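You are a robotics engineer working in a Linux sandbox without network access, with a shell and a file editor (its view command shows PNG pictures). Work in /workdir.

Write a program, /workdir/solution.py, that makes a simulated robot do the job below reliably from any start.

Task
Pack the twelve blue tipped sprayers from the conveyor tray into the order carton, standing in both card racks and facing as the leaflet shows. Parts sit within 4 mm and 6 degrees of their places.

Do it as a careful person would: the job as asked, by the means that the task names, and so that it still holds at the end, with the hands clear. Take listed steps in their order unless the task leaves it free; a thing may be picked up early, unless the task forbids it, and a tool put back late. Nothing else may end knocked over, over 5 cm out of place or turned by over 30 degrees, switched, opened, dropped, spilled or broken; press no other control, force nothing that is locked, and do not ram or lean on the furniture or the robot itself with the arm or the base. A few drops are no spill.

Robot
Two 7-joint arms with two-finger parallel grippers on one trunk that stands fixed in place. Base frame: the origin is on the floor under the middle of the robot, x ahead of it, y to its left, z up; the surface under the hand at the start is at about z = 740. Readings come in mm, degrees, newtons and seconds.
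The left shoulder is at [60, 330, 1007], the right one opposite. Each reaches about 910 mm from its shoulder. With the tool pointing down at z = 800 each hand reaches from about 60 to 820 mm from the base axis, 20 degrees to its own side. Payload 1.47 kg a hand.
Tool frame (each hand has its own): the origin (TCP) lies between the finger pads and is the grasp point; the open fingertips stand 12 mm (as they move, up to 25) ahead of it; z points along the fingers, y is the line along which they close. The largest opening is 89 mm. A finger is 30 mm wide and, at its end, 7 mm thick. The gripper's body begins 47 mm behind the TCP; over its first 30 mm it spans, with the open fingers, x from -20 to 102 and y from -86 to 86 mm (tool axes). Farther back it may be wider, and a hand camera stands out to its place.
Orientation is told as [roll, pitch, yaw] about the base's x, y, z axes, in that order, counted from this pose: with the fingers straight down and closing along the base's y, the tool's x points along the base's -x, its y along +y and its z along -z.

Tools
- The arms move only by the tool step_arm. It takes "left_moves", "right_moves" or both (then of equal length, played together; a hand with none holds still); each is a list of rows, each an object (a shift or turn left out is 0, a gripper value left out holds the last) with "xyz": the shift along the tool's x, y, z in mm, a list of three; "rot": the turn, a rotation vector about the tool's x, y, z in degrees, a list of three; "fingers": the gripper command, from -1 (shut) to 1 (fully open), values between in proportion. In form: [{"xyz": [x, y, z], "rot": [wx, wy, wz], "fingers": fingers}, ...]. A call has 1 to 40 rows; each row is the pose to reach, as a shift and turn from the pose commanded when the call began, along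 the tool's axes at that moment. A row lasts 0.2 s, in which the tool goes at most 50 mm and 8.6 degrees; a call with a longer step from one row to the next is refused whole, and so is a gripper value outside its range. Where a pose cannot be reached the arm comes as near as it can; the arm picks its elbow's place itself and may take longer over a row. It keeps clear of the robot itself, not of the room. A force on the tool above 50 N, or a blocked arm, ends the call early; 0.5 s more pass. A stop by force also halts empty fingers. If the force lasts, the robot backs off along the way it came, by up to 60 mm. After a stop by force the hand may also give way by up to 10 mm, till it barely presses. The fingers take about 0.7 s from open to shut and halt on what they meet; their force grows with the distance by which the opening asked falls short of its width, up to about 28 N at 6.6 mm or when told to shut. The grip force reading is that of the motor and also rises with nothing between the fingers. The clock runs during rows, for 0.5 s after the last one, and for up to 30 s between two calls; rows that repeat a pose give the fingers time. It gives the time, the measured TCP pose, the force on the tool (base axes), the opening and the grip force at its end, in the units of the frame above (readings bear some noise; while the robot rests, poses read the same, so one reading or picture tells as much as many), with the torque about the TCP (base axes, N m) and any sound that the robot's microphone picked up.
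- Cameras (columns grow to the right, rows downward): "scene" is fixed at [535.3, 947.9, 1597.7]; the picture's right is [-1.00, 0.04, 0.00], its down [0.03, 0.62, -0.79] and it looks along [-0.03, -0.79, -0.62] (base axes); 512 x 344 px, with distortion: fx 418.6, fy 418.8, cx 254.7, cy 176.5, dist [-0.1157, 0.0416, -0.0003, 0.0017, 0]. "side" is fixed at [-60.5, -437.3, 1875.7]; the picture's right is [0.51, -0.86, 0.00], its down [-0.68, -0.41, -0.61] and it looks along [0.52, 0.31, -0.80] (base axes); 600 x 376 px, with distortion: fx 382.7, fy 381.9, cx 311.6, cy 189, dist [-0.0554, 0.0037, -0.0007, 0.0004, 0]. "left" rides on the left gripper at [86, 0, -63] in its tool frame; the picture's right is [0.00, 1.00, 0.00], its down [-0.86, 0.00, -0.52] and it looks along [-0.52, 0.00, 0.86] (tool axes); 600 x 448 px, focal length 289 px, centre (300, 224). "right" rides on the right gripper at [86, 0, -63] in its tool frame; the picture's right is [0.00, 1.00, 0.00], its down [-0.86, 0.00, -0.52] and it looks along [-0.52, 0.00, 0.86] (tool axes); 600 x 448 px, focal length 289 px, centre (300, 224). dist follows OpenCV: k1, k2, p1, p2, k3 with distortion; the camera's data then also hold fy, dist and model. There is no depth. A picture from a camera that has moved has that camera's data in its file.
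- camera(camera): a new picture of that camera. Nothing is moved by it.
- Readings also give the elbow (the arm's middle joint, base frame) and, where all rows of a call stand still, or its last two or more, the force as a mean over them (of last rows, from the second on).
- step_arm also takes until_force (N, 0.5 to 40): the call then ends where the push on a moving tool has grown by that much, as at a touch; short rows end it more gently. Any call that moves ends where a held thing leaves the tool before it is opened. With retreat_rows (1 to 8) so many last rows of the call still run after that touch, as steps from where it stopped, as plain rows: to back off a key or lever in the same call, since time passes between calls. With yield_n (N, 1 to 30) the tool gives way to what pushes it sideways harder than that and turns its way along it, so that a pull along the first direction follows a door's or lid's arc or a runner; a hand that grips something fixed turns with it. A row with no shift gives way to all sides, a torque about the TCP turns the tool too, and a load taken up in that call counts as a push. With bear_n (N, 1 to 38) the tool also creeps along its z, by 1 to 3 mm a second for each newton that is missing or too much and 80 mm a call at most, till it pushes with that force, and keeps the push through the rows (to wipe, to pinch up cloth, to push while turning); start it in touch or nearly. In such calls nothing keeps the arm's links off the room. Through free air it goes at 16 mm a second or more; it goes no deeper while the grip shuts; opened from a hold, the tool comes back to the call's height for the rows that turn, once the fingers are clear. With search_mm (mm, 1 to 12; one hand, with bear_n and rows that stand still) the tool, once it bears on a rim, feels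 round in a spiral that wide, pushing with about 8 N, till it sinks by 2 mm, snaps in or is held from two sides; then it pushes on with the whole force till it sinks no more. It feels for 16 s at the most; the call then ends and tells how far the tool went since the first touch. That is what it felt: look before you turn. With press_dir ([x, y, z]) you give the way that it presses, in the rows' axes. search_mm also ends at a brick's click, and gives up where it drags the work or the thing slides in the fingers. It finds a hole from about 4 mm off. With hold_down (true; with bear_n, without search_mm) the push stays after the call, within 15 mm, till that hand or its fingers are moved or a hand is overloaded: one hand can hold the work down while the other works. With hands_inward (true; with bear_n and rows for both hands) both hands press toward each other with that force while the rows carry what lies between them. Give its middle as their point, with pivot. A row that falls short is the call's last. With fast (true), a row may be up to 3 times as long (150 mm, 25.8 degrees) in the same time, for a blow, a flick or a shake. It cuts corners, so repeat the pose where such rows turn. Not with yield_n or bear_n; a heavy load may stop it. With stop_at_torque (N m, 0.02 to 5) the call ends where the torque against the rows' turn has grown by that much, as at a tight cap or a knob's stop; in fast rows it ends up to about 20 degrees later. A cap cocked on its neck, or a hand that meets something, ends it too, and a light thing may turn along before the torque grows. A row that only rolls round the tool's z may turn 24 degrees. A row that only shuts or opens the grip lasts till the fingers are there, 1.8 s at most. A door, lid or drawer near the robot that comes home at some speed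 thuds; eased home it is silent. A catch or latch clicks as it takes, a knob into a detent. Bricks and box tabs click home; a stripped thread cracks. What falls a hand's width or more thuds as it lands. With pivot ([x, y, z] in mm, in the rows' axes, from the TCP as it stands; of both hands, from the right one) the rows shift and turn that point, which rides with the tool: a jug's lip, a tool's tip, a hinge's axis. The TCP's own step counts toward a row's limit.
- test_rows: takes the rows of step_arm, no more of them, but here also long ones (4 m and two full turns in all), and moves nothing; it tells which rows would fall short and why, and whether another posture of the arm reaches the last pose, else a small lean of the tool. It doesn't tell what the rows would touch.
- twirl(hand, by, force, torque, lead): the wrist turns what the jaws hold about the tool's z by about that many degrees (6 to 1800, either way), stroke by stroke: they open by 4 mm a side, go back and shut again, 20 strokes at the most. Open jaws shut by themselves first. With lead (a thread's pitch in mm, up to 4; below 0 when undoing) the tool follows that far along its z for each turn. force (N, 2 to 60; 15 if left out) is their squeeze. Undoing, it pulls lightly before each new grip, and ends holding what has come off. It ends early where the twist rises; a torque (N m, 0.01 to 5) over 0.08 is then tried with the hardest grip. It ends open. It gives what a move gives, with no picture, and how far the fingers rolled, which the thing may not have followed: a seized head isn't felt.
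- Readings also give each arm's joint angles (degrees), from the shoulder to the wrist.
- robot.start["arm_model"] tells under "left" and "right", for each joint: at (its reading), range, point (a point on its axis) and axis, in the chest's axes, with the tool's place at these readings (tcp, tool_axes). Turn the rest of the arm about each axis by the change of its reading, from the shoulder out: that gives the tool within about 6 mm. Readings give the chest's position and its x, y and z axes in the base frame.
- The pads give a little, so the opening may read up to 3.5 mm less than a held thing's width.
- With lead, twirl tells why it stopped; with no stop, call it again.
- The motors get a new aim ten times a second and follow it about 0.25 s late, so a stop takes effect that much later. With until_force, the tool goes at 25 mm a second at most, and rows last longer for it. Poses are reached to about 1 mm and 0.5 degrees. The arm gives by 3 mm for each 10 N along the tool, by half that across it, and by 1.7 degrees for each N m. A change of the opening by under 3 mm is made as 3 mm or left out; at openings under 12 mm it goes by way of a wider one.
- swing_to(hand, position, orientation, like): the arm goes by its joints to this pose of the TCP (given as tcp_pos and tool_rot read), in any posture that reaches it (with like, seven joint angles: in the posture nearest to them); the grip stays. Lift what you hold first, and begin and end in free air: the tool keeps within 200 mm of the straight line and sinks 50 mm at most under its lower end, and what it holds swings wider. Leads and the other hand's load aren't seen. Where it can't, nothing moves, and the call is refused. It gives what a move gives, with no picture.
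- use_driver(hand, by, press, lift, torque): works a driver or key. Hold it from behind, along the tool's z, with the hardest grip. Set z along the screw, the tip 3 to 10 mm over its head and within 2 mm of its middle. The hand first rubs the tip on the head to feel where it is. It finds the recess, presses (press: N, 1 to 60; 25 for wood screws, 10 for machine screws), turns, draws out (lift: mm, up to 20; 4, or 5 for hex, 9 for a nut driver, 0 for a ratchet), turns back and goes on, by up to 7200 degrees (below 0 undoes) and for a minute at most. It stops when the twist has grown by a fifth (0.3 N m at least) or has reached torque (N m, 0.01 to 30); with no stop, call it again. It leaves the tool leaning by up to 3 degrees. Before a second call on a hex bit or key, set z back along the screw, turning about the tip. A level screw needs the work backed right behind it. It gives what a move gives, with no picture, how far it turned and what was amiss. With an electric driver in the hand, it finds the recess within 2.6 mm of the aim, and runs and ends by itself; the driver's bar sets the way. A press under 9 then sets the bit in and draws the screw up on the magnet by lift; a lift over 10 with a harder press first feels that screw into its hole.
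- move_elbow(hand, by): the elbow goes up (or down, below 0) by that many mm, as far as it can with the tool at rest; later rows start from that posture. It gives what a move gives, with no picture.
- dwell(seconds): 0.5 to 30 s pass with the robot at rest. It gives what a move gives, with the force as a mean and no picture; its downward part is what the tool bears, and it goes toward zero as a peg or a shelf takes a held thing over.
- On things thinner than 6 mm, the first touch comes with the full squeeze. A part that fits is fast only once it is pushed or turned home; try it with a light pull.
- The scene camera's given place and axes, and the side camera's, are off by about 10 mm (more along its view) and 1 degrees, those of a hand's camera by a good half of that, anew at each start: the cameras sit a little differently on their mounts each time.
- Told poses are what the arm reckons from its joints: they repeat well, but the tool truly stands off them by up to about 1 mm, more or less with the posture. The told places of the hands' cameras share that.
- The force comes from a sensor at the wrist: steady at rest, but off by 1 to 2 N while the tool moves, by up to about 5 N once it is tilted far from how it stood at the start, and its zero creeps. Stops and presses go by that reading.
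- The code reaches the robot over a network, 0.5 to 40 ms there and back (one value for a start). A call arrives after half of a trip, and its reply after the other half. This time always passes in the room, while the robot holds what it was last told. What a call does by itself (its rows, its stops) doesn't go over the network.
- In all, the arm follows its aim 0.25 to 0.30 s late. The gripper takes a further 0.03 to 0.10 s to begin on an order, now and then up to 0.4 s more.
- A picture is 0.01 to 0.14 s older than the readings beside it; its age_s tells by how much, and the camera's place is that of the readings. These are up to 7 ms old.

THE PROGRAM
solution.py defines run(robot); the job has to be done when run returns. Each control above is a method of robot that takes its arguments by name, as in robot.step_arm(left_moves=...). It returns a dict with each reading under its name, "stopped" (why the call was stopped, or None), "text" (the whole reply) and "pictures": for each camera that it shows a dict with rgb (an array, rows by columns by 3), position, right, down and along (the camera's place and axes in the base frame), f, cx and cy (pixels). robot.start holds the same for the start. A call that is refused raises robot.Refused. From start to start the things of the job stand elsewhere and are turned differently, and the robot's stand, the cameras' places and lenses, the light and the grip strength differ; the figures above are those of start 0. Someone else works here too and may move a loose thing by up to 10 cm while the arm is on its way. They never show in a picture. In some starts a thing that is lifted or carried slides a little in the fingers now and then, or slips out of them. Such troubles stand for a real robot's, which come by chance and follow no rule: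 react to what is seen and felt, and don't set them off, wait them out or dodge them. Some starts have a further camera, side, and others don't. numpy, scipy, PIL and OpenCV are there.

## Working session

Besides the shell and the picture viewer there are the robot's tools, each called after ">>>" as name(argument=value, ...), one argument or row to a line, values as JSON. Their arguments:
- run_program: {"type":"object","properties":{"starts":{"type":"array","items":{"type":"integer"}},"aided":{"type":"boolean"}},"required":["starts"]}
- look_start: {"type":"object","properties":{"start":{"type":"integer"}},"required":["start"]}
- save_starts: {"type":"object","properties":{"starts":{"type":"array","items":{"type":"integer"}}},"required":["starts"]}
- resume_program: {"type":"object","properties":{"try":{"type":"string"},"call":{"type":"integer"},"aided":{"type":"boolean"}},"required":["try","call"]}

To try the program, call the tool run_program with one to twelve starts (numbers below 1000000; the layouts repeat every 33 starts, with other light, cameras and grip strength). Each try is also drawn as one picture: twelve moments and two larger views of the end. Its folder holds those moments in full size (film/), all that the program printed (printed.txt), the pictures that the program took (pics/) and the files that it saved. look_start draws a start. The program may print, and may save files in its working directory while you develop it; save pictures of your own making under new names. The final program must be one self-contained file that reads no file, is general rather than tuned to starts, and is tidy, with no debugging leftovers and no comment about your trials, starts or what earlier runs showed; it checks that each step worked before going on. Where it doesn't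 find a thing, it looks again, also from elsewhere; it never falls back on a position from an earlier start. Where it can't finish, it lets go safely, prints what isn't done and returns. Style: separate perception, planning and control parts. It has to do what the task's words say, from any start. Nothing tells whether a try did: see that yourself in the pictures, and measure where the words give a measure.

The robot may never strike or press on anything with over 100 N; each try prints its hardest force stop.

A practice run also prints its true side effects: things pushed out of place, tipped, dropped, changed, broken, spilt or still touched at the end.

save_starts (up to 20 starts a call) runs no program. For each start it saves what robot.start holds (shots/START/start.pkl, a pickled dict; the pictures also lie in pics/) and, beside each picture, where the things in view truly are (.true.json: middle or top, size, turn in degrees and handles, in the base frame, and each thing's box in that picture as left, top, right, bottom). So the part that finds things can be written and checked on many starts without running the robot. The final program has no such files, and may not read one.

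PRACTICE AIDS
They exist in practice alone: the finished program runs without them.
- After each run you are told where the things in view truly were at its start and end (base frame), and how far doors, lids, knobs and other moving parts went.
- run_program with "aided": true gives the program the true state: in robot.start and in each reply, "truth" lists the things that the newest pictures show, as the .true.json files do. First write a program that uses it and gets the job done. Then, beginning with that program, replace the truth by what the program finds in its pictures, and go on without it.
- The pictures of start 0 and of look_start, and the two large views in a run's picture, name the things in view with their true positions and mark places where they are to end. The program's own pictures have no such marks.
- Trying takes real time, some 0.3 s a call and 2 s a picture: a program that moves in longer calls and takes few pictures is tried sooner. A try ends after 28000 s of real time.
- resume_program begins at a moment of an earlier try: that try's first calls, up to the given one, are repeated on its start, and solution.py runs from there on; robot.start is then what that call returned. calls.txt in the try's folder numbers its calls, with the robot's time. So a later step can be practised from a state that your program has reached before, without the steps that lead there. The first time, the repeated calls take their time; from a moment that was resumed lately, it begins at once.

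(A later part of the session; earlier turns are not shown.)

```bash
cd /workdir && cat src/a_head.py src/b_vision.py
```

```text
"""Packs twelve blue tipped sprayers into the order carton, as the leaflet shows.

The two card racks go into the carton side by side; six sprayers then stand in the far half with
their tips to the robot's left, and six in the near half with their tips to its right.

Lengths are in mm and angles in degrees. A pose is a 4 x 4 matrix in the robot's base frame.
"""
import collections
import contextlib
import itertools

import cv2
import numpy as np
from scipy import ndimage, stats
from scipy.spatial.transform import Rotation

# ======================================================================================
# Shapes of the things and of the robot
# ======================================================================================

TABLE_Z = 740.0
TRAY_DECK_Z = 850.0

# Carton: origin in the middle of its floor, x along its length.
CARTON_FLOOR_Z = 746.0
CARTON_HALF = (160.3, 97.2)
# Lines along its rim, from the wall's inner edge to the flap's fold: kind of edge, then the distance
# from the middle and the height at the end walls and at the side walls.
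CARTON_RIM = (("light", (160.3, 135.2), (97.2, 140.0)), ("seam", (164.7, 136.1), (100.9, 142.1)),
              ("colour", (169.4, 138.7), (105.8, 144.2)))

# Rack: origin in the middle of its deck, x along its length. A card tab stands across the middle.
RACK_HEIGHT = 74.0
RACK_HALF = (158.0, 47.0)
RACK_SLOT_Y = 48.5
TAB_HEIGHT = 64.0
HOLES = np.array([[-131, 8, 0], [-82.5, 8, 0], [-34, 8, 0],
                  [34, -8, 0], [82.5, -8, 0], [131, -8, 0]], float)
RECESS_RADIUS = 16.3
RECESS_DEPTH = 4.0

# Sprayer: origin in the middle of the collar's foot, x toward the tip.
# Head and nozzle are given by their cross sections: x, half width, bottom, top.
HEAD = np.array([[-30.5, 10.6, 28.5, 57.6], [-22.0, 13.2, 23.4, 62.2], [2.6, 13.4, 23.0, 61.0],
                 [3.6, 13.9, 23.0, 60.95], [16.8, 11.45, 33.0, 58.1]])
NOZZLE = np.array([[16.8, 8.45, 36.4, 53.2], [43.5, 8.8, 36.2, 53.5], [45.8, 6.5, 37.5, 51.3]])
# Lines across its top that show from close by: kind of edge, x, z, half length.
SPRAYER_LINES = (("light", 43.5, 53.5, 7), ("seam", 29.8, 53.3, 7.5), ("light", 16.8, 58.1, 9),
                 ("colour", 3.35, 61.0, 11))
COLLAR_RADIUS = 15.0
TUBE_LENGTH = 62.0
TUBE_TIP = (0.0, 0.0, -TUBE_LENGTH)

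# Robot.
SHOULDER = {"left": np.array([60.0, 330.0, 1007.0]), "right": np.array([60.0, -330.0, 1007.0])}
FULL_OPENING = 89.0
FINGERTIPS = (0.0, 0.0, 25.5)
CAMERA_IN_TOOL = np.array([[0.0, -0.85603, -0.51692, 86.2], [1.0, 0.0, 0.0, 0.0],
                           [0.0, -0.51692, 0.85603, -63.1], [0.0, 0.0, 0.0, 1.0]])


# ======================================================================================
# Geometry
# ======================================================================================

def shift(x=0.0, y=0.0, z=0.0):
    pose = np.eye(4)
    pose[:3, 3] = x, y, z
    return pose


def twist(vector):
    """The pose given by a shift and a rotation vector."""
    pose = shift(*vector[:3])
    pose[:3, :3] = cv2.Rodrigues(np.radians(np.asarray(vector[3:6], float)))[0]
    return pose


def as_vector(pose):
    return np.append(pose[:3, 3], Rotation.from_matrix(pose[:3, :3]).as_rotvec(degrees=True))


def turn(axis, angle):
    return twist([0, 0, 0] + [angle * (axis == name) for name in "xyz"])


def upright(x, y, z, yaw=0.0):
    return shift(x, y, z) @ turn("z", yaw)


def inverse(pose):
    return np.linalg.inv(pose)


def carry(pose, points):
    """Points moved by a pose, or by each of a stack of poses."""
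    points = np.asarray(points, float)
    moved = points @ np.swapaxes(pose[..., :3, :3], -1, -2)
    return moved + (pose[..., None, :3, 3] if points.ndim > 1 else pose[..., :3, 3])


def wrap(angle, period=360.0):
    return (angle + period / 2) % period - period / 2


def yaw_of(pose):
    return np.degrees(np.arctan2(pose[1, 0], pose[0, 0]))


def tilt_of(pose):
    return np.degrees(np.arccos(np.clip(pose[2, 2], -1, 1)))


def gap(a, b):
    """Distance and angle between two poses."""
    return np.linalg.norm(as_vector(inverse(a) @ b).reshape(2, 3), axis=1)


def between(a, b, share):
    """The pose that lies this share of the straight way from a to b."""
    return a @ twist(share * as_vector(inverse(a) @ b))


def flat_distance(a, b):
    return np.hypot(*(a[:2, 3] - b[:2, 3]))


def unit(vectors):
    return vectors / np.maximum(np.linalg.norm(vectors, axis=-1, keepdims=True), 1e-9)


def span(reach, step):
    """Values from -reach to reach."""
    count = int(round(reach / step))
    return np.arange(-count, count + 1) * float(step)


def varied(pose, pivot, xs=(0,), ys=(0,), zs=(0,), rolls=(0,), pitches=(0,), yaws=(0,)):
    """A stack of poses: this one, shifted and turned about the pivot in all the given ways."""
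    turns = np.array([shift(*pivot) @ twist([0, 0, 0, *angles]) @ inverse(shift(*pivot))
                      for angles in itertools.product(rolls, pitches, yaws)])
    shifts = np.array([shift(*step) for step in itertools.product(xs, ys, zs)])
    return (pose @ shifts[:, None] @ turns[None]).reshape(-1, 4, 4)


# ======================================================================================
# Perception: pictures and outlines
# ======================================================================================

def sample(image, pixels):
    """Values of an image between its pixels."""
    flat = (pixels.reshape(-1, 2) - 0.5).astype(np.float32)
    padded = np.pad(flat, ((0, -len(flat) % 1024 or 1024), (0, 0))).reshape(-1, 1024, 2)
    values = cv2.remap(image, padded, None, cv2.INTER_LINEAR, borderMode=cv2.BORDER_REPLICATE)
    return values.reshape((-1,) + image.shape[2:])[:len(flat)].reshape(pixels.shape[:-1] + image.shape[2:])


def ramp(values, low, high):
    return np.clip((values - low) / (high - low), 0, 1)


def boxed(low, high):
    """A box as the planes (normal, offset) that bound it."""
    return np.vstack([np.c_[np.eye(3), high], np.c_[-np.eye(3), -np.asarray(low, float)]])


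def hidden_by(solids, points, eye):
    """Which points lie behind one of these convex solids, seen from the eye."""
    solids = np.asarray(solids)
    outside = np.einsum("spk,nk->nsp", solids[..., :3], points) - solids[..., 3]
    closing = np.einsum("spk,nk->nsp", solids[..., :3], unit(eye - points))
    crossing = -outside / np.where(np.abs(closing) < 1e-9, 1e-9, closing)
    enter = np.where(closing <= -1e-9, crossing, 0.0).max(axis=2)
    leave = np.where(closing > -1e-9, crossing, np.inf).min(axis=2)
    far = np.linalg.norm(eye - points, axis=1)[:, None]
    return (np.minimum(leave, far) - np.maximum(enter, 0.0) > 0.5).any(axis=1)


def told_pose(picture):
    """Where the robot reckons that the camera was."""
    pose = shift(*picture["position"])
    axes = np.column_stack([picture["right"], picture["down"], picture["along"]])
    pose[:3, :3] = Rotation.from_matrix(axes).as_matrix()
    return pose


class View:
    """One picture of a hand camera. `mount` is the camera's true place against its told one."""

    def __init__(self, picture, mount, opening):
        self.told = told_pose(picture)
        self.tool = self.told @ inverse(CAMERA_IN_TOOL)
        self.mount = mount
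        self.opening = opening
        self.focal = picture["f"]
        self.centre = np.array([picture["cx"], picture["cy"]], float)
        rgb = cv2.GaussianBlur(np.asarray(picture["rgb"], np.float32), (0, 0), 0.6)
        self.size = np.array(rgb.shape[1::-1])
        red, green, blue = cv2.split(rgb)
        light = np.log(rgb.mean(axis=2) + 15)
        self.layers = {"colour": rgb / 255, "light": light, "seam": light, "blue": (blue - (red + green) / 2) / 255}
        self.blue = (ramp((blue - np.maximum(red, green)) / (blue + 12), 0.22, 0.34)
                     * ramp((red - green) / (blue + 12), -0.16, -0.08))
        self.white = (ramp(rgb.min(axis=2), 60, 130) * (1 - self.blue)
                      * ramp((blue - np.maximum(red, green)) / (blue + 12), -0.2, -0.08))

    @property
    def camera(self):
        return self.told @ self.mount

    def pixels(self, points):
        """Where points that are given in the camera's frame show."""
        return points[..., :2] / np.maximum(points[..., 2:], 1.0) * self.focal + self.centre

    def project(self, points):
        return self.pixels(carry(inverse(self.camera), points))

    def inside(self, pixels, margin=3):
        return ((pixels > margin) & (pixels < self.size - margin)).all(axis=-1)

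    def behind_fingers(self, points):
        half = self.opening / 2 + 1.5
        solids = []
        for side in (1, -1):
            for x, outer, z in ((16, 14, (-26, 19)), (15, 36, (-60, -13))):
                low, high = sorted((side * half, side * (half + outer)))
                solids.append(boxed([-x, low, z[0]], [x, high, z[1]]))
        to_tool = inverse(self.tool)
        return hidden_by(solids, carry(to_tool, points), (to_tool @ self.camera)[:3, 3])

    def shows(self, points):
        return self.inside(self.project(points)) & ~self.behind_fingers(points)

    def from_above(self, image, xs, ys, z):
        """An image as it would look from straight above, if all lay at the height z."""
        grid = np.stack(np.broadcast_arrays(xs[:, None], ys[None, :], z), axis=-1)
        pixels = self.project(grid.reshape(-1, 3)).reshape(len(xs), len(ys), 2)
        return sample(image, pixels), self.inside(pixels)


class Outline:
    """Points on the edges of a thing, in its own frame, as one view may show them.

    `sides` point to the side of each edge where the layer is higher. The layer "colour" takes any
    change of colour as an edge, and "seam" a thin dark line.
    """
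    WEAKEST = {"light": 0.06, "blue": 0.05, "colour": 0.05, "seam": 0.03}

    def __init__(self, view, layer, points, tangents, sides):
        self.view, self.layer = view, layer
        self.points, self.tangents, self.sides = points, tangents, sides
        self.normals = self.marks = self.found = None

    def keep(self, chosen):
        return Outline(self.view, self.layer, self.points[chosen], self.tangents[chosen], self.sides[chosen])

    def in_picture(self, to_camera):
        """Pixels of the points, and the edges' normals there."""
        pixels, ahead, beside = (self.view.pixels(carry(to_camera, self.points + step))
                                 for step in (0.0, self.tangents, self.sides))
        normals = unit(ahead - pixels)[..., ::-1] * [1, -1]
        flip = np.where((normals * (beside - pixels)).sum(axis=-1) < 0, -1, 1)
        return pixels, normals * flip[..., None]

    def strength(self, before, middle, after):
        if self.layer == "seam":
            return (before + after) / 2 - middle
        return np.linalg.norm(after - before, axis=-1) / np.sqrt(2) if self.layer == "colour" else after - before

    def contrast(self, to_cameras, width):
        """For each of many poses, how well each point lies on an edge, from -1 to 1."""
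        pixels, normals = self.in_picture(to_cameras)
        image = self.view.layers[self.layer]
        edge = self.strength(*(sample(image, pixels + k * width * normals) for k in (-1, 0, 1)))
        return np.clip(edge / (4 * self.WEAKEST[self.layer]), -1, 1) * self.view.inside(pixels)

    def search(self, to_camera, reach):
        """Marks the strongest edge within `reach` pixels of each point."""
        pixels, self.normals = self.in_picture(to_camera)
        steps = span(reach + 1.5, 0.5)
        line = pixels[:, None] + steps[:, None] * self.normals[:, None]
        along = self.normals[:, None, ::-1] * [1, -1]
        profile = sum(sample(self.view.layers[self.layer], line + k * along) for k in (-1, 0, 1)) / 3
        edge = self.strength(profile[:, :-4], profile[:, 2:-2], profile[:, 4:])
        steps = steps[2:-2]
        peak = (edge[:, 1:-1] >= edge[:, :-2]) & (edge[:, 1:-1] > edge[:, 2:])
        worth = peak * edge[:, 1:-1] / (1 + (steps[1:-1] / reach) ** 2)
        rows, best = np.arange(len(edge)), worth.argmax(axis=1) + 1
        before, top, after = (edge[rows, best + k] for k in (-1, 0, 1))
        fine = np.clip((before - after) / np.minimum(before - 2 * top + after, -1e-9) / 2, -1, 1)
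        self.marks = pixels + (steps[best] + fine / 2)[:, None] * self.normals
        self.found = peak[rows, best - 1] & (top > self.WEAKEST[self.layer]) & self.view.inside(self.marks)

    def misses(self, to_camera):
        """Distances in pixels between the points and their marks."""
        return ((self.view.pixels(carry(to_camera, self.points)) - self.marks) * self.normals).sum(axis=1)


def solve_marks(outlines, to_cameras, values, spread, scale, rounds=3):
    """Robust least squares: the values for which to_cameras(values) lays the outlines on their marks.

    `spread` is how far each value is expected to lie from zero. Also gives the share of points that fit.
    """
    def misses(trial):
        return np.concatenate([outline.misses(pose) for outline, pose in zip(outlines, to_cameras(trial))])

    found = np.concatenate([outline.found for outline in outlines])
    prior = np.diag(1 / np.square(spread))
    for _ in range(rounds):
        now = misses(values)
        slope = np.column_stack([(misses(values + 0.01 * step) - now) / 0.01 for step in np.eye(len(values))])
        weighted = slope.T * found / (1 + (now / scale) ** 2) * 4
        values = values - np.linalg.solve(weighted @ slope + prior, weighted @ now + prior @ values)
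    return values, np.mean(found & (np.abs(misses(values)) < 0.8))


def fit_pose(outlines, guess, spread, reaches, pivot=(0, 0, 0)):
    """Lays the outlines of one thing on the pictures' edges. Gives its pose and the share that fits.

    `spread` is the guess's uncertainty along and about the thing's own axes through the pivot.
    """
    outlines = [outline for outline in outlines if len(outline.points)]
    if sum(len(outline.points) for outline in outlines) < 12:
        return guess, 0.0
    before, after = guess @ shift(*pivot), inverse(shift(*pivot))
    cameras = [inverse(outline.view.camera) @ before for outline in outlines]

    def to_cameras(trial):
        step = twist(trial) @ after
        return [camera @ step for camera in cameras]

    values, share = np.zeros(6), 0.0
    for reach in reaches:
        for outline, pose in zip(outlines, to_cameras(values)):
            outline.search(pose, reach)
        values, share = solve_marks(outlines, to_cameras, values, np.maximum(spread, 1e-3), max(0.35, reach / 4))
    return before @ twist(values) @ after, share


def peaks(score, least, apart):
    """Indices of the local maxima of a map, best first."""
    rows, columns = np.nonzero((score >= least) & (score == ndimage.maximum_filter(score, apart)))
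    order = np.argsort(-score[rows, columns])
    return rows[order], columns[order]


def line_points(start, end, step, margin=1.0):
    """Evenly spaced points on a line, and its direction at each."""
    start, end = np.asarray(start, float), np.asarray(end, float)
    length = np.linalg.norm(end - start)
    count = max(1, int(round((length - 2 * margin) / step)))
    places = margin + (np.arange(count) + 0.5) / count * (length - 2 * margin)
    direction = (end - start) / length
    return start + places[:, None] * direction, np.tile(direction, (count, 1))


# ======================================================================================
# Perception: racks, carton and the cameras' mounts
# ======================================================================================

ON_A_LEVEL = (5, 5, 0, 0, 0, 3)


def hole_outline(view, rack, holes=range(6)):
    """The rims of a rack's recesses, as far as the view shows them."""
    angles = np.radians(np.arange(0, 360, 10))
    out = np.column_stack([np.cos(angles), np.sin(angles), 0 * angles])
    sides = np.tile(out, (len(holes), 1))
    points = np.repeat(HOLES[list(holes)], len(out), axis=0) + RECESS_RADIUS * sides
    outline = Outline(view, "light", points, np.cross([0, 0, 1], sides), sides)
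    tab = boxed([-3, -RACK_HALF[1], 0], [3, RACK_HALF[1], TAB_HEIGHT + 2])
    eye = (inverse(rack) @ view.camera)[:3, 3]
    return outline.keep(view.shows(carry(rack, points)) & ~hidden_by([tab], points, eye))


def holes_matched(outline, rack, least=20):
    """The holes of whose rims most of the visible points, and at least so many, lie on their marks."""
    fits = outline.found & (np.abs(outline.misses(inverse(outline.view.camera) @ rack)) < 0.8)
    owners = np.abs(outline.points[:, :1] - HOLES[:, 0]).argmin(axis=1)
    fitting, visible = (np.bincount(chosen, minlength=len(HOLES)) for chosen in (owners[fits], owners))
    return [int(hole) for hole in np.flatnonzero(fitting >= np.maximum(least, 0.55 * visible))]


def find_holes(view, deck_z):
    """Middles of the dark round recesses that the view shows at this height."""
    xs, ys = np.arange(250, 1000, 2.0), np.arange(-900, 500, 2.0)
    light, seen = view.from_above(view.layers["light"], xs, ys, deck_z)
    radius = np.hypot(*np.meshgrid(span(24, 2), span(24, 2)))
    means, variance = [], 0.002
    for low, high in ((9, 14), (19, 23)):
        ring = ((radius >= low) & (radius <= high)).astype(np.float32)
        ring /= ring.sum()
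        means.append(cv2.filter2D(light, -1, ring))
        variance = variance + cv2.filter2D(light * light, -1, ring) - means[-1] ** 2
    score = (means[1] - means[0]) / np.sqrt(np.maximum(variance, 0.002))
    rows, columns = peaks(score * ndimage.minimum_filter(seen, 15), 0.9, 15)
    return np.column_stack([xs[rows], ys[columns]])[:40]


def match_holes(holes, deck_z):
    """The rack pose that explains most of the holes, and which holes these are."""
    best, pose, used = 0.0, None, []
    for i, j in itertools.permutations(range(len(holes)), 2):
        seen = holes[j] - holes[i]
        for a, b in ((0, 5), (0, 4), (1, 4), (0, 3)):
            model = (HOLES[b] - HOLES[a])[:2]
            if abs(np.hypot(*seen) / np.hypot(*model) - 1) > 0.06:
                continue
            yaw = np.degrees(np.arctan2(seen[1], seen[0]) - np.arctan2(model[1], model[0]))
            trial = upright(*(holes[i] + holes[j]) / 2, deck_z, yaw) @ shift(*-(HOLES[a] + HOLES[b]) / 2)
            distances = np.linalg.norm(carry(trial, HOLES)[:, None, :2] - holes, axis=2)
            near = distances.min(axis=1) < 8
            worth = near.sum() - distances.min(axis=1)[near].mean() / 10
            if near.sum() >= 4 and worth > best:
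                best, pose, used = worth, trial, distances.argmin(axis=1)[near]
    return pose, used


def find_racks(view, deck_z, spread=ON_A_LEVEL):
    """Poses and outlines of the empty racks whose decks lie at this height."""
    holes, racks = find_holes(view, deck_z), []
    while True:
        guess, used = match_holes(holes, deck_z)
        if guess is None:
            return racks
        holes = np.delete(holes, used, axis=0)
        guess = upright(*guess[:3, 3], wrap(yaw_of(guess), 180))
        outline = hole_outline(view, guess)
        pose, share = fit_pose([outline], guess, spread, (5, 4, 2.5, 1.5, 1.5))
        if share > 0.5 and len(holes_matched(outline, pose)) >= 4:
            racks.append((pose, outline))


def refit_rack(view, rack, hole, holes, hidden=None):
    """A standing rack's pose, measured anew for one hole on some empty ones, and which of these were seen.

    hidden(points) tells which points lie behind something else.
    """
    outline = hole_outline(view, rack, holes)
    if hidden is not None:
        outline = outline.keep(~hidden(carry(rack, outline.points)))
    if len(outline.points) < 12:
        return rack, []
    poses = varied(rack, (0, 0, 0), xs=span(7, 0.5), ys=span(7, 0.5))
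    guess = poses[outline.contrast(inverse(view.camera) @ poses, 1.5).mean(axis=1).argmax()]
    pose, _ = fit_pose([outline], guess, (3, 3, 0, 0, 0, 0.2), (2, 1.5, 1.5), HOLES[hole])
    return pose, holes_matched(outline, pose, 12)


def rack_is_at(view, rack):
    pose, seen = refit_rack(view, rack, 2, range(len(HOLES)))
    return len(seen) >= 3 and flat_distance(pose, rack) < 4


def fit_held_rack(view, expected):
    """The pose of the rack whose tab is between the fingers, or None."""
    pinch = (0, 0, TAB_HEIGHT - 8)
    poses = varied(expected, pinch, xs=span(2, 2), ys=span(16, 2), zs=np.arange(-15, 7, 3), rolls=span(8, 4))
    contrast = hole_outline(view, expected).keep(slice(None, None, 2)).contrast(inverse(view.camera) @ poses, 3)
    for guess in poses[np.argsort(-contrast.sum(axis=1))[:3]]:
        outline = hole_outline(view, guess)
        pose, share = fit_pose([outline], guess, (1, 5, 5, 4, 1, 1), (6, 4, 3, 2, 2), pinch)
        if share > 0.4:
            return pose
    return None


def find_mount(views, deck_z):
    """A hand camera's true place against its told one, from racks seen from several sides."""
    racks, outlines, owners = [], [], []
    for view in views:
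        for pose, outline in find_racks(view, deck_z, (8, 8, 8, 1, 1, 3)):
            known = [k for k, rack in enumerate(racks)
                     if flat_distance(rack, pose) < 45 and abs(wrap(yaw_of(rack) - yaw_of(pose))) < 5]
            if not known:
                racks.append(upright(*pose[:2, 3], deck_z, yaw_of(pose)))
            owners.append(known[0] if known else len(racks) - 1)
            outlines.append(outline)
    if not owners or np.bincount(owners).max() < 4:
        return None

    # Unknown are the mount, what the arm is off by in each view, and where the racks stand.
    def to_cameras(values):
        mount, *errors = map(twist, values[:6 + 6 * len(views)].reshape(-1, 6))
        backs = {view: inverse(view.tool @ error @ inverse(view.tool) @ view.told @ mount)
                 for view, error in zip(views, errors)}
        poses = [rack @ upright(x, y, 0, yaw)
                 for rack, (x, y, yaw) in zip(racks, values[-3 * len(racks):].reshape(-1, 3))]
        return [backs[outline.view] @ poses[k] for outline, k in zip(outlines, owners)]

    spread = np.array([5] * 3 + [0.6] * 3 + ([0.5] * 3 + [0.2] * 3) * len(views) + [20, 20, 3] * len(racks))
    values, share = np.zeros(len(spread)), 0.0
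    for scale in (10, 3, 1, 0.6):
        values, share = solve_marks(outlines, to_cameras, values, spread, scale)
    return twist(values[:6]) if share > 0.55 else None


def carton_outlines(view, step):
    """The lines along the carton's rim."""
    outlines = []
    for layer, *walls in CARTON_RIM:
        parts = []
        for axis, side in itertools.product((0, 1), (1, -1)):
            out, reach = side * np.eye(3)[axis], np.eye(3)[1 - axis] * CARTON_HALF[1 - axis]
            middle = out * walls[axis][0] + [0, 0, walls[axis][1]]
            points, tangents = line_points(middle - reach, middle + reach, step * CARTON_HALF[1 - axis], 10)
            parts.append((points, tangents, np.tile(out, (len(points), 1))))
        outlines.append(Outline(view, layer, *map(np.vstack, zip(*parts))))
    return outlines


def spot_carton(view, near, reach, step):
    """The place within this reach of a pose where the carton's rim fits best."""
    poses = varied(shift(*near[:2, 3], CARTON_FLOOR_Z), (0, 0, 0), xs=span(reach, step), ys=span(reach, step))
    to_cameras = inverse(view.camera) @ poses
    return poses[sum(outline.contrast(to_cameras, 1.5).sum(axis=1) for outline in carton_outlines(view, 0.3)).argmax()]


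def fit_carton(view, near):
    """The carton's pose from a view from right above it, or None."""
    guess = spot_carton(view, near, 20, 1)
    outlines = [outline.keep(view.shows(carry(guess, outline.points))) for outline in carton_outlines(view, 0.08)]
    pose, share = fit_pose(outlines, guess, (3, 3, 2, 0, 0, 1), (2.5, 2, 1.5, 1.5))
    return upright(*pose[:2, 3], CARTON_FLOOR_Z, yaw_of(pose)) if share > 0.7 else None
```

```bash
cd /workdir && cat src/c_sprayer.py src/d_plan.py
```

```text
# ======================================================================================
# Perception: sprayers
# ======================================================================================

class Loft:
    """A body made of rectangular cross sections along x: its convex pieces and its edges."""

    def __init__(self, sections):
        rings = [np.array([[x, w, top], [x, w, low], [x, -w, low], [x, -w, top]]) for x, w, low, top in sections]
        caps = np.array([[-1.0, 0, 0], [1.0, 0, 0]])
        faces = [unit(np.cross(b - a, np.roll(a, -1, axis=0) - a)) for a, b in zip(rings, rings[1:])]
        self.solids = [np.vstack([np.c_[normals, (normals * a).sum(axis=1)], np.c_[caps, [-a[0, 0], b[0, 0]]]])
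                       for normals, a, b in zip(faces, rings, rings[1:])]
        edges = [(a[k], b[k], normals[k - 1], normals[k])
                 for normals, a, b in zip(faces, rings, rings[1:]) for k in range(4)]
        around = [np.tile(caps[0], (4, 1))] + faces + [np.tile(caps[1], (4, 1))]
        edges += [(ring[k], ring[(k + 1) % 4], around[i][k], around[i + 1][k])
                  for i, ring in enumerate(rings) for k in range(4)]
        parts = []
        for start, end, first, second in edges:
            points, tangents = line_points(start, end, 1.5, 0.8)
            parts.append((points, tangents, np.tile(first, (len(points), 1)), np.tile(second, (len(points), 1))))
        self.points, self.tangents, self.first, self.second = map(np.vstack, zip(*parts))
        self.top = np.array([[x, share * np.interp(x, sections[:, 0], sections[:, 1]),
                              np.interp(x, sections[:, 0], sections[:, 3])]
                             for x in np.linspace(sections[0, 0] + 4, sections[-1, 0] - 3, 8)
                             for share in (-0.75, 0, 0.75)])

    def outline(self, view, layer, eye, up):
        """The contour as seen from the eye or, given the way up, the rim of the faces that the light falls on."""
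        sight = unit(eye - self.points)
        facing = [(normals * sight).sum(axis=1) > 0 for normals in (self.first, self.second)]
        if up is not None:
            facing = [faces & (normals @ up > 0.6) for faces, normals in zip(facing, (self.first, self.second))]
        inward = -unit(self.first + self.second)
        return Outline(view, layer, self.points, self.tangents, inward).keep(facing[0] != facing[1])


HEAD_LOFT, NOZZLE_LOFT = Loft(HEAD), Loft(NOZZLE)
HEAD_MIDDLE = (0.0, 0.0, 53.0)
GOOD_FIT = 0.55
SEATED_WITHIN = 3.2              # a head that is farther off its hole belongs to a sprayer that leans


def cross_line(view, layer, x, z, half_length, side):
    points, tangents = line_points([x, -half_length, z], [x, half_length, z], half_length / 6)
    return Outline(view, layer, points, tangents, np.tile([side, 0.0, 0.0], (len(points), 1)))


def behind_sprayer(view, pose, points):
    """Which points a sprayer's head and nozzle hide."""
    back = inverse(pose)
    return hidden_by(HEAD_LOFT.solids + NOZZLE_LOFT.solids, carry(back, points), (back @ view.camera)[:3, 3])


def sprayer_outlines(view, pose):
    """The contour of a sprayer's nozzle, the rim of its head's upper face, and the lines across them."""
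    eye = (inverse(pose) @ view.camera)[:3, 3]
    front = HEAD[-1, 0]
    nozzle = NOZZLE_LOFT.outline(view, "blue", eye, None)
    head = HEAD_LOFT.outline(view, "colour", eye, pose[2, :3])
    blue_ends = (front + 0.35, NOZZLE[0, 3]) if eye[0] > front else (front, HEAD[-1, 3])
    outlines = [nozzle.keep(nozzle.points[:, 0] > front + 1), head.keep(head.points[:, 0] < front - 0.1),
                cross_line(view, "blue", *blue_ends, NOZZLE[0, 1] - 1, 1)]
    if np.linalg.norm(eye - HEAD_MIDDLE) < 140:
        outlines += [cross_line(view, *line, -1) for line in SPRAYER_LINES]
    places = [carry(pose, outline.points + [0, 0, 0.2]) for outline in outlines]
    return [outline.keep(view.shows(points) & ~behind_sprayer(view, pose, points))
            for outline, points in zip(outlines, places)]


def sprayer_colours(view, poses):
    """For each of many poses, how blue the nozzle's top and how white the head's top is, from 0 to 1."""
    to_cameras = inverse(view.camera) @ poses
    shares = []
    for image, loft in ((view.blue, NOZZLE_LOFT), (view.white, HEAD_LOFT)):
        pixels = view.pixels(carry(to_cameras, loft.top))
        shares.append((sample(image, pixels) * view.inside(pixels)).mean(axis=-1))
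    return shares


def rank_sprayers(view, poses, width):
    """Poses that are turned much alike, sorted by how well colours and edges fit."""
    to_cameras = inverse(view.camera) @ poses
    score = sum(sprayer_colours(view, poses))
    for outline in sprayer_outlines(view, poses[len(poses) // 2]):
        if len(outline.points):
            contrast = outline.keep(slice(None, None, 2)).contrast(to_cameras, width)
            score = score + contrast.mean(axis=1) * min(1.0, len(outline.points) / 40)
    return poses[np.argsort(-score)]


def refine_sprayer(view, guess, spread):
    """A sprayer's exact pose near the guess, and how well it fits, from 0 to 1."""
    pose, _ = fit_pose(sprayer_outlines(view, guess), guess, spread, (4, 3, 2), HEAD_MIDDLE)
    pose, share = fit_pose(sprayer_outlines(view, pose), pose, spread, (2, 1.5, 1.5), HEAD_MIDDLE)
    return pose, share * (min(sprayer_colours(view, pose)) > 0.5)


def fit_sprayer(view, poses, spread, width=2.0, tries=3):
    """The best fitting pose that the most promising of these poses lead to, and how well it fits."""
    fits = [refine_sprayer(view, pose, spread) for pose in rank_sprayers(view, poses, width)[:tries]]
    return max(fits, key=lambda fit: fit[1])


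def fit_upright_sprayer(view, guess, reach=8):
    poses = varied(guess, HEAD_MIDDLE, xs=span(reach, 1), ys=span(reach, 1), yaws=span(9, 3))
    return fit_sprayer(view, poses, (3, 3, 0, 0, 0, 3))


def fit_held_sprayer(view, expected):
    """The pose of the sprayer between the fingers. It can only slide and turn in their plane."""
    fits = []
    for poses in (varied(expected, HEAD_MIDDLE, xs=span(8, 1), zs=np.arange(-16, 7, 2), pitches=span(9, 3)),
                  varied(expected, HEAD_MIDDLE, xs=span(16, 2), ys=span(1.5, 1.5), zs=np.arange(-24, 10, 3),
                         pitches=span(30, 5))):
        fits.append(fit_sprayer(view, poses, (4, 1, 4, 0.1, 4, 0.5), tries=5))
        if fits[-1][1] > 0.8:
            break
    return max(fits, key=lambda fit: fit[1])


def footed(pose, seat):
    """The pose with the same head and its foot in this hole. From above, the lean itself shows badly."""
    head = carry(pose, HEAD_MIDDLE)
    off = np.append(head[:2] - seat[:2, 3], 0)
    if np.linalg.norm(off) < SEATED_WITHIN:
        return upright(*head[:2], seat[2, 3], yaw_of(pose))
    # A collar that rests on the rim of its recess stands off to the side that it leans away from.
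    lean = np.arcsin(min(0.7, (np.linalg.norm(off) + 2.5) / HEAD_MIDDLE[2]))
    foot = seat[:3, 3] - 2.5 * unit(off) + [0, 0, COLLAR_RADIUS * np.sin(lean)]
    return twist([*foot, *np.degrees(lean) * np.cross([0, 0, 1], unit(off))]) @ turn("z", yaw_of(pose))


def fit_sprayer_in_hole(view, seat):
    """The pose of a sprayer whose tube is in this hole: upright, or else leaning or turned."""
    fits = [fit_upright_sprayer(view, seat, 6)]
    if fits[0][1] < 0.75 or flat_distance(fits[0][0], seat) > SEATED_WITHIN:
        rough = varied(seat, (0, 0, 0), rolls=span(28, 4), pitches=span(28, 4), yaws=span(40, 10))
        rough[:, 2, 3] += COLLAR_RADIUS * np.sqrt(1 - np.minimum(rough[:, 2, 2], 1) ** 2)
        rough = rough[sum(sprayer_colours(view, rough)).argmax()]
        poses = varied(rough, HEAD_MIDDLE, xs=span(7, 1), ys=span(5, 1), yaws=span(12, 4))
        fits.append(fit_sprayer(view, poses, (3, 3, 3, 4, 4, 4), tries=5))
    return max(((footed(pose, seat), share * (flat_distance(pose, seat) < 16)) for pose, share in fits),
               key=lambda fit: fit[1])


def find_upright_sprayers(view, foot_z, xs, ys):
    """Poses of the blue tipped sprayers that stand at this height within the given ranges of x and y."""
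    xs, ys = np.arange(*xs, 2.0), np.arange(*ys, 2.0)
    blue, seen = view.from_above(view.blue, xs, ys, foot_z + NOZZLE[1, 3])
    blue = cv2.GaussianBlur(blue * seen, (0, 0), 4)
    nozzle_middle = (NOZZLE[:2, 0].mean(), 0, 0)
    sprayers = []
    for row, column in zip(*peaks(blue, 0.4, 17)):
        centred = shift(xs[row], ys[column], foot_z) @ inverse(shift(*nozzle_middle))
        rough = varied(centred, nozzle_middle, xs=span(12, 3), ys=span(12, 3), yaws=np.arange(0, 360, 10))
        colours = sum(sprayer_colours(view, rough))
        yaws = np.array([yaw_of(pose) for pose in rough])
        first = colours.argmax()
        second = np.where(np.abs(wrap(yaws - yaws[first])) > 40, colours, 0).argmax()
        pose, share = max((fit_upright_sprayer(view, rough[k]) for k in (first, second)), key=lambda fit: fit[1])
        if share > GOOD_FIT and all(flat_distance(pose, other) > 25 for other in sprayers):
            sprayers.append(pose)
    return sprayers


# ======================================================================================
# Planning
# ======================================================================================

class Trouble(Exception):
    """A step did not work."""


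class Dropped(Trouble):
    """The held thing has left the fingers."""


REACH = 643.0
FINGERS_DOWN = np.diag([1.0, -1.0, -1.0, 1.0])


def hand_pose(heading, lean):
    """Fingers down, the camera toward the heading, and the wrist leaning away from the camera."""
    return turn("z", heading) @ turn("y", -lean) @ FINGERS_DOWN


HOME = {"left": (shift(440, 450, 1100) @ hand_pose(-90, 25), [0, -5, -10, 105, 25, 75, -95]),
        "right": (shift(440, -470, 1100) @ hand_pose(90, 25), [0, -5, 10, 105, 25, 75, -95])}


# ---- Paths and reach ----------------------------------------------------------------

def straight_path(corners, step):
    """Poses on straight lines through the corners, at most `step` mm, and as many degrees up to 8, apart."""
    path = corners[:1]
    for start, end in zip(corners, corners[1:]):
        count = int(max(1, *np.ceil(gap(start, end) / (step, min(step, 8.0)))))
        path += [between(start, end, k / count) for k in range(1, count + 1)]
    return path


def nearest_on_path(path, pose):
    points = []
    for start, end in zip(path, path[1:]):
        along = end[:3, 3] - start[:3, 3]
        share = (pose[:3, 3] - start[:3, 3]) @ along / max(along @ along, 1e-9)
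        points.append(between(start, end, np.clip(share, 0, 1)))
    return min(points, key=lambda point: gap(point, pose).sum())


def stretch(hand, tool):
    """How far upper arm and forearm have to span for this pose of the tool."""
    axis = tool[:3, 2]
    wrist = tool[:3, 3] - 247 * axis - SHOULDER[hand]
    along = wrist @ axis
    return np.hypot(np.sqrt(wrist @ wrist - along ** 2) - 76, along)


def wrist_turn(hand, tool):
    """The angle from the way out from the shoulder to the camera's side of the hand; it must stay within 165."""
    outward = tool[:2, 3] - SHOULDER[hand][:2]
    return wrap(yaw_of(tool) - np.degrees(np.arctan2(outward[1], outward[0])))


def turn_outward(hand, start, end):
    """A corner, if one is needed, that makes the wrist turn the way round that it can."""
    angle = wrist_turn(hand, end) - wrist_turn(hand, start)
    if abs(angle) < 140:
        return []
    corner = turn("z", angle / 2) @ start
    corner[:3, 3] = (start[:3, 3] + end[:3, 3]) / 2
    return [within_reach(hand, corner)]


def within_reach(hand, tool):
    """The pose, moved level toward the shoulder as far as the reach demands."""
    inward = unit(np.append(SHOULDER[hand][:2] - tool[:2, 3], 0))
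    for distance in range(0, 400, 4):
        if stretch(hand, shift(*distance * inward) @ tool) <= REACH:
            return shift(*distance * inward) @ tool
    raise Trouble("a pose is out of reach")


def least_tilt(hand, tools, start=0.0):
    """The smallest tilt toward the robot, from the start on, at which all of tools(tilt) are within reach."""
    for tilt in np.arange(start, 40, 0.5):
        if all(stretch(hand, tool) <= REACH for tool in tools(tilt)):
            return tilt
    raise Trouble("a place is out of reach")


def tipped(pose, tilt, pivot):
    """The pose, tipped toward the robot about a point."""
    return shift(*pivot) @ turn("y", -tilt) @ inverse(shift(*pivot)) @ pose


def ring(radius, count):
    """Level shifts all around a place."""
    angles = np.radians(np.arange(count) * 360 / count)
    return [shift(radius * np.cos(angle), radius * np.sin(angle), 0) for angle in angles]


# ---- Views --------------------------------------------------------------------------

def viewpoint(hand, x, y, z, heading, lean=25):
    """The tool's pose that brings the camera to a place, or as near to it as the arm reaches.

    The heading counts toward the other arm's side.
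    """
    turned = hand_pose(heading if hand == "right" else -heading, lean)
    return within_reach(hand, shift(*np.array([x, y, z]) - carry(turned, CAMERA_IN_TOOL[:3, 3])) @ turned)


def survey_points(hand, x, y, z):
    """Views of one spot from several sides and heights, as needed to find a camera's mount."""
    side = 1 if hand == "right" else -1
    views = ((0, 0, 0, 90, 25), (-50, -40, -30, 45, 32), (30, 0, -90, 0, 12), (-60, 30, 0, -35, 25),
             (-20, -70, -50, 20, 25), (0, 50, -40, 105, 10), (0, 0, -100, 85, 25))
    return [viewpoint(hand, x + dx, y + side * dy, z + dz, heading, lean) for dx, dy, dz, heading, lean in views]


# ---- Racks --------------------------------------------------------------------------

TAB_GRIP_HEIGHT = 44.0
TAB_NIP_HEIGHT = 78.0            # with the thin fingertips alone, which fit between two sprayers
TAB_WIDTHS = (2.0, 7.0)
RACK_CARRY_HEIGHT = 164.0        # over its place in the carton


def slot_of(carton, index):
    """The place of the left or the right rack."""
    return carton @ shift(0, (1, -1)[index] * RACK_SLOT_Y, RACK_HEIGHT)


def rack_error(rack, slot):
    """How far a rack's holes are from their places at the most."""
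    return np.linalg.norm(carry(rack, HOLES) - carry(slot, HOLES), axis=1).max()


def rack_grip(rack, grip, tilt):
    return tipped(rack @ grip, tilt, (rack @ grip)[:3, 3])


def plan_rack_grip(rack, height, goals):
    """How to hold a rack that is to pass these poses: the tool's pose in its frame, and the tilt to get at it."""
    plans = []
    for heading, lean in itertools.product((90, -90), (0, 8, 16, 24)):
        grip = shift(0, 0, height + lean / 6) @ hand_pose(heading, lean)
        if abs(wrist_turn("right", rack @ grip)) > 150:
            continue
        if any(stretch("right", goal @ grip) > REACH for goal in goals):
            continue
        with contextlib.suppress(Trouble):
            tilt = least_tilt("right", lambda t: [shift(0, 0, up) @ rack_grip(rack, grip, t) for up in (0, 45)])
            plans.append((tilt + lean / 20 + (heading < 0), grip, tilt))
    if not plans:
        raise Trouble("a rack is out of reach")
    return min(plans, key=lambda plan: plan[0])[1:]


# ---- Sprayers -----------------------------------------------------------------------

Place = collections.namedtuple("Place", "rack hole heading")

# The far half with the tips to the left, then the near half. No sprayer stands behind the one being set.
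PLACES = ([Place(rack, hole, 90) for hole in (5, 4, 3) for rack in (0, 1)]
          + [Place(rack, hole, -90) for hole in (2, 1, 0) for rack in (1, 0)])
# The left hand takes every sprayer from the tray. Those for the far half it hands on by way of this place.
RELAY = Place(0, 1, 0)

SPRAYER_GRIP = shift(-7, 0, 58) @ hand_pose(0, 25)
HEAD_WIDTHS = (24.0, 33.0)
OVER_HEAD = 44.0                 # so far the hand rises until the fingers are clear of a head
SNUG, ROOMY = 1.8, 5.5           # play beside a head, in the carton and in the tray
CARRY_TIP_Z = 935.0
WALL_TILT = 2.0                  # keeps the outer finger off the carton's end wall


def seat_of(rack, place):
    return rack @ upright(*HOLES[place.hole] - [0, 0, RECESS_DEPTH], place.heading)


def wall_tilt(place):
    return {0: -WALL_TILT, len(HOLES) - 1: WALL_TILT}.get(place.hole, 0.0)


def rack_under(slot, sprayers):
    """The pose of the rack in this slot, judged by the sprayers that stand in it."""
    along = np.array([HOLES[place.hole, 0] for place in sprayers])
    off = np.array([(inverse(slot) @ pose)[:2, 3] - HOLES[place.hole, :2] for place, pose in sprayers.items()])
    slope, middle = stats.siegelslopes(off[:, 1], along)
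    return slot @ upright(np.median(off[:, 0]), middle, 0, np.degrees(slope))


def sits_right(sprayer, seat, leniency=1.0):
    error = inverse(seat) @ sprayer
    off = np.linalg.norm((carry(error, HEAD_MIDDLE) - HEAD_MIDDLE)[:2])
    return max(off / SEATED_WITHIN, abs(yaw_of(error)) / 3.5) < leniency


def between_fingers(held):
    """A sprayer's pose in the tool's frame, as it is when the shut fingers have centred and aligned its head."""
    slid = SPRAYER_GRIP @ held
    x, _, z = carry(slid, HEAD_MIDDLE)
    pitch = np.degrees(np.arctan2(-slid[2, 0], slid[0, 0]))
    return inverse(SPRAYER_GRIP) @ shift(x, 0, z) @ turn("y", pitch) @ inverse(shift(*HEAD_MIDDLE))


def astride(sprayer, grip, tilt):
    """The tool's pose with the tips of the tilted, open fingers on either side of an upright sprayer's head."""
    tool = sprayer @ grip
    return shift(-np.clip(tilt / WALL_TILT, -1, 1)) @ tipped(tool, tilt, carry(tool, FINGERTIPS))


def opening_astride(tilt, play):
    return 2 * HEAD[:, 1].max() + 21 * abs(np.sin(np.radians(tilt))) + 2 * play


class Passage:
    """A sprayer's way into or out of its hole, tipped toward the robot no more than walls and reach demand."""

    def __init__(self, hand, seat, held=inverse(SPRAYER_GRIP), tilt=0.0):
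        self.hand, self.seat, self.grip = hand, seat, inverse(held)
        self.tilt = least_tilt(hand, lambda t: [shift(0, 0, up) @ astride(seat, self.grip, t) for up in (0, OVER_HEAD)],
                               tilt)

    def seated(self, tilt):
        """The sprayer on the edge of its collar, which leans clear of the recess's rim."""
        edge = self.seat[:3, 3] - [np.sign(tilt) * COLLAR_RADIUS, 0, 0]
        return shift(0.6 * RECESS_DEPTH * np.tan(np.radians(tilt))) @ tipped(self.seat, tilt, edge)

    def tool(self, lift):
        """The tool's pose with the sprayer drawn up along its tube by so much."""
        def tool(tilt):
            return self.seated(tilt) @ shift(0, 0, lift) @ self.grip

        return tool(least_tilt(self.hand, lambda tilt: [tool(tilt)], self.tilt))

    def aloft(self, tip_z):
        """The tool's pose with the tube's tip at this height right over the hole."""
        tip = np.append(self.seat[:2, 3], tip_z)

        def tool(tilt):
            return tipped(upright(*tip + [0, 0, TUBE_LENGTH], yaw_of(self.seat)), tilt, tip) @ self.grip

        return tool(least_tilt(self.hand, lambda tilt: [tool(tilt)]))

    def lift_at(self, tool):
        """How far the sprayer is from being seated at this pose of the tool."""
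        return (inverse(self.seated(self.tilt)) @ tool @ inverse(self.grip))[2, 3]
```

```bash
cd /workdir && cat src/e_arm.py
```

```text
# ======================================================================================
# Control
# ======================================================================================

class Arm:
    """Moves one arm by poses in the base frame and takes its camera's pictures."""
    LEVEL = np.diag([-1.0, 1.0, -1.0])

    def __init__(self, robot, hand):
        self.robot, self.hand = robot, hand
        self.reading = robot.start
        self.bias = np.zeros(3)      # the tool's place as the camera's data give it, against its reading
        self.looks = 0
        self.aim = self.pose         # the pose last commanded, from which the next rows count
        self.mount = np.eye(4)       # the camera's true place against its told one
        self.held = None             # the held thing's pose in the tool's frame
        self.width = 0.0             # the opening at which it was gripped
        self.source = None           # where it was taken from

    @property
    def pose(self):
        pose = shift(*self.reading[self.hand + "_tcp_pos"] + self.bias)
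        turned = Rotation.from_euler("xyz", self.reading[self.hand + "_tool_rot"], degrees=True)
        pose[:3, :3] = turned.as_matrix() @ self.LEVEL
        return pose

    @property
    def opening(self):
        return self.reading[self.hand + "_opening"]

    def call(self, tool, **arguments):
        try:
            self.reading = tool(**arguments)
        except self.robot.Refused as refusal:
            raise Trouble(f"the {self.hand} arm refused a move: {refusal}") from refusal

    def check_hold(self):
        if self.held is not None and (self.opening < self.width / 2 or "left the tool" in str(self.reading["stopped"])):
            self.held, self.aim = None, self.pose
            raise Dropped(f"something slipped out of the {self.hand} hand")

    def play(self, targets, step, opening=None, **options):
        """Leads the tool through the targets in straight lines. Tells why it was stopped, if it was."""
        path = straight_path([self.aim, *targets], step)
        while len(path) > 1:
            part, path = path[:39], path[38:]
            vectors = [as_vector(inverse(self.aim) @ pose).tolist() for pose in part[1:] + part[-1:] * 2]
            fingers = {} if opening is None or self.held is not None else {"fingers": 2 * opening / FULL_OPENING - 1}
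            rows = [{"xyz": vector[:3], "rot": vector[3:], **fingers} for vector in vectors]
            self.call(self.robot.step_arm, **{self.hand + "_moves": rows}, **options)
            stopped = self.reading["stopped"]
            self.aim = nearest_on_path(part, self.pose) if stopped else between(part[-1], self.pose, 0.4)
            if (gap(self.aim, self.pose) > (2.0, 1.2)).any():
                self.aim = self.pose
            self.check_hold()
            if stopped:
                return stopped
        return None

    def move(self, *targets, step=45.0, opening=None):
        """A move through free air."""
        for way in (turn_outward(self.hand, self.aim, targets[0]) + list(targets), targets[-1:]):
            stopped = self.play(way, step, opening)
            if stopped and "force" in stopped:
                raise Trouble(f"the {self.hand} hand met something: {stopped}")
            if not stopped and (gap(self.pose, targets[-1]) < (3, 2)).all():
                return
        raise Trouble(f"the {self.hand} arm did not get where it should")

    def touch(self, *targets, step=5.0, force=3.0):
        """A slow move that ends at the first touch. Tells whether it touched."""
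        return bool(self.play(targets, step, until_force=force))

    def feel(self, target, step=5.0, force=3.0):
        """A slow move that ends where a touch is felt twice at the same spot. Tells whether it was."""
        last = None
        for _ in range(6):
            if not self.touch(target, step=step, force=force):
                return False
            if gap(self.aim, target)[0] < 1 or last is not None and gap(last, self.pose)[0] < 1.5:
                break
            last, step = self.pose, min(step, 2.5)
        return True

    def set_fingers(self, opening):
        self.held = None
        self.call(self.robot.step_arm, **{self.hand + "_moves": [{"fingers": 2 * opening / FULL_OPENING - 1}]})

    def seize(self, held, widths):
        """Shuts the fingers on a thing with this pose in the tool's frame. Tells whether its width is as expected."""
        former = self.opening
        self.set_fingers(0)
        if widths[0] < self.opening < widths[1]:
            self.held, self.width, self.source = held, self.opening, self.pose @ held
        else:
            self.set_fingers(former)
        return self.held is not None

    def back_off(self, distance, step=10.0):
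        """Draws the hand back along its fingers."""
        self.move(self.aim @ shift(0, 0, -distance), step=step)

    def lift(self, height, step=15.0):
        """Raises the held thing along its own upright axis."""
        self.move(self.aim @ self.held @ shift(0, 0, height) @ inverse(self.held), step=step)

    def put_back(self):
        """Sets the held thing, which must hang free, down where it was taken from."""
        grip = inverse(self.held)
        self.move(within_reach(self.hand, shift(0, 0, 170) @ self.source @ grip),
                  within_reach(self.hand, self.source @ shift(0, 0, 80) @ grip), step=25)
        self.feel(self.source @ grip)
        self.set_fingers(self.width + 8)
        self.back_off(40)

    def rise(self, z, step=45.0):
        if self.aim[2, 3] < z - 3:
            self.move(within_reach(self.hand, shift(0, 0, z - self.aim[2, 3]) @ self.aim), step=step)

    def go_home(self):
        """To the waiting place beside the work, in a posture from which all later moves are possible."""
        home, posture = HOME[self.hand]
        if (gap(home, self.pose) < (5, 3)).all():
            return
        self.rise(1010 if self.held is None else 1100)
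        angles = Rotation.from_matrix(home[:3, :3] @ self.LEVEL).as_euler("xyz", degrees=True)
        self.call(self.robot.swing_to, hand=self.hand, position=home[:3, 3].tolist(), orientation=angles.tolist(),
                  like=posture)
        self.aim = self.pose
        self.check_hold()

    def look(self):
        view = View(self.robot.camera(camera=self.hand)["pictures"][self.hand], self.mount, self.opening)
        self.looks += 1
        change = (view.tool - self.pose)[:3, 3] / self.looks
        self.bias, self.aim = self.bias + change, shift(*change) @ self.aim
        return view

    def look_from(self, *targets, **options):
        self.move(*targets, **options)
        return self.look()
```

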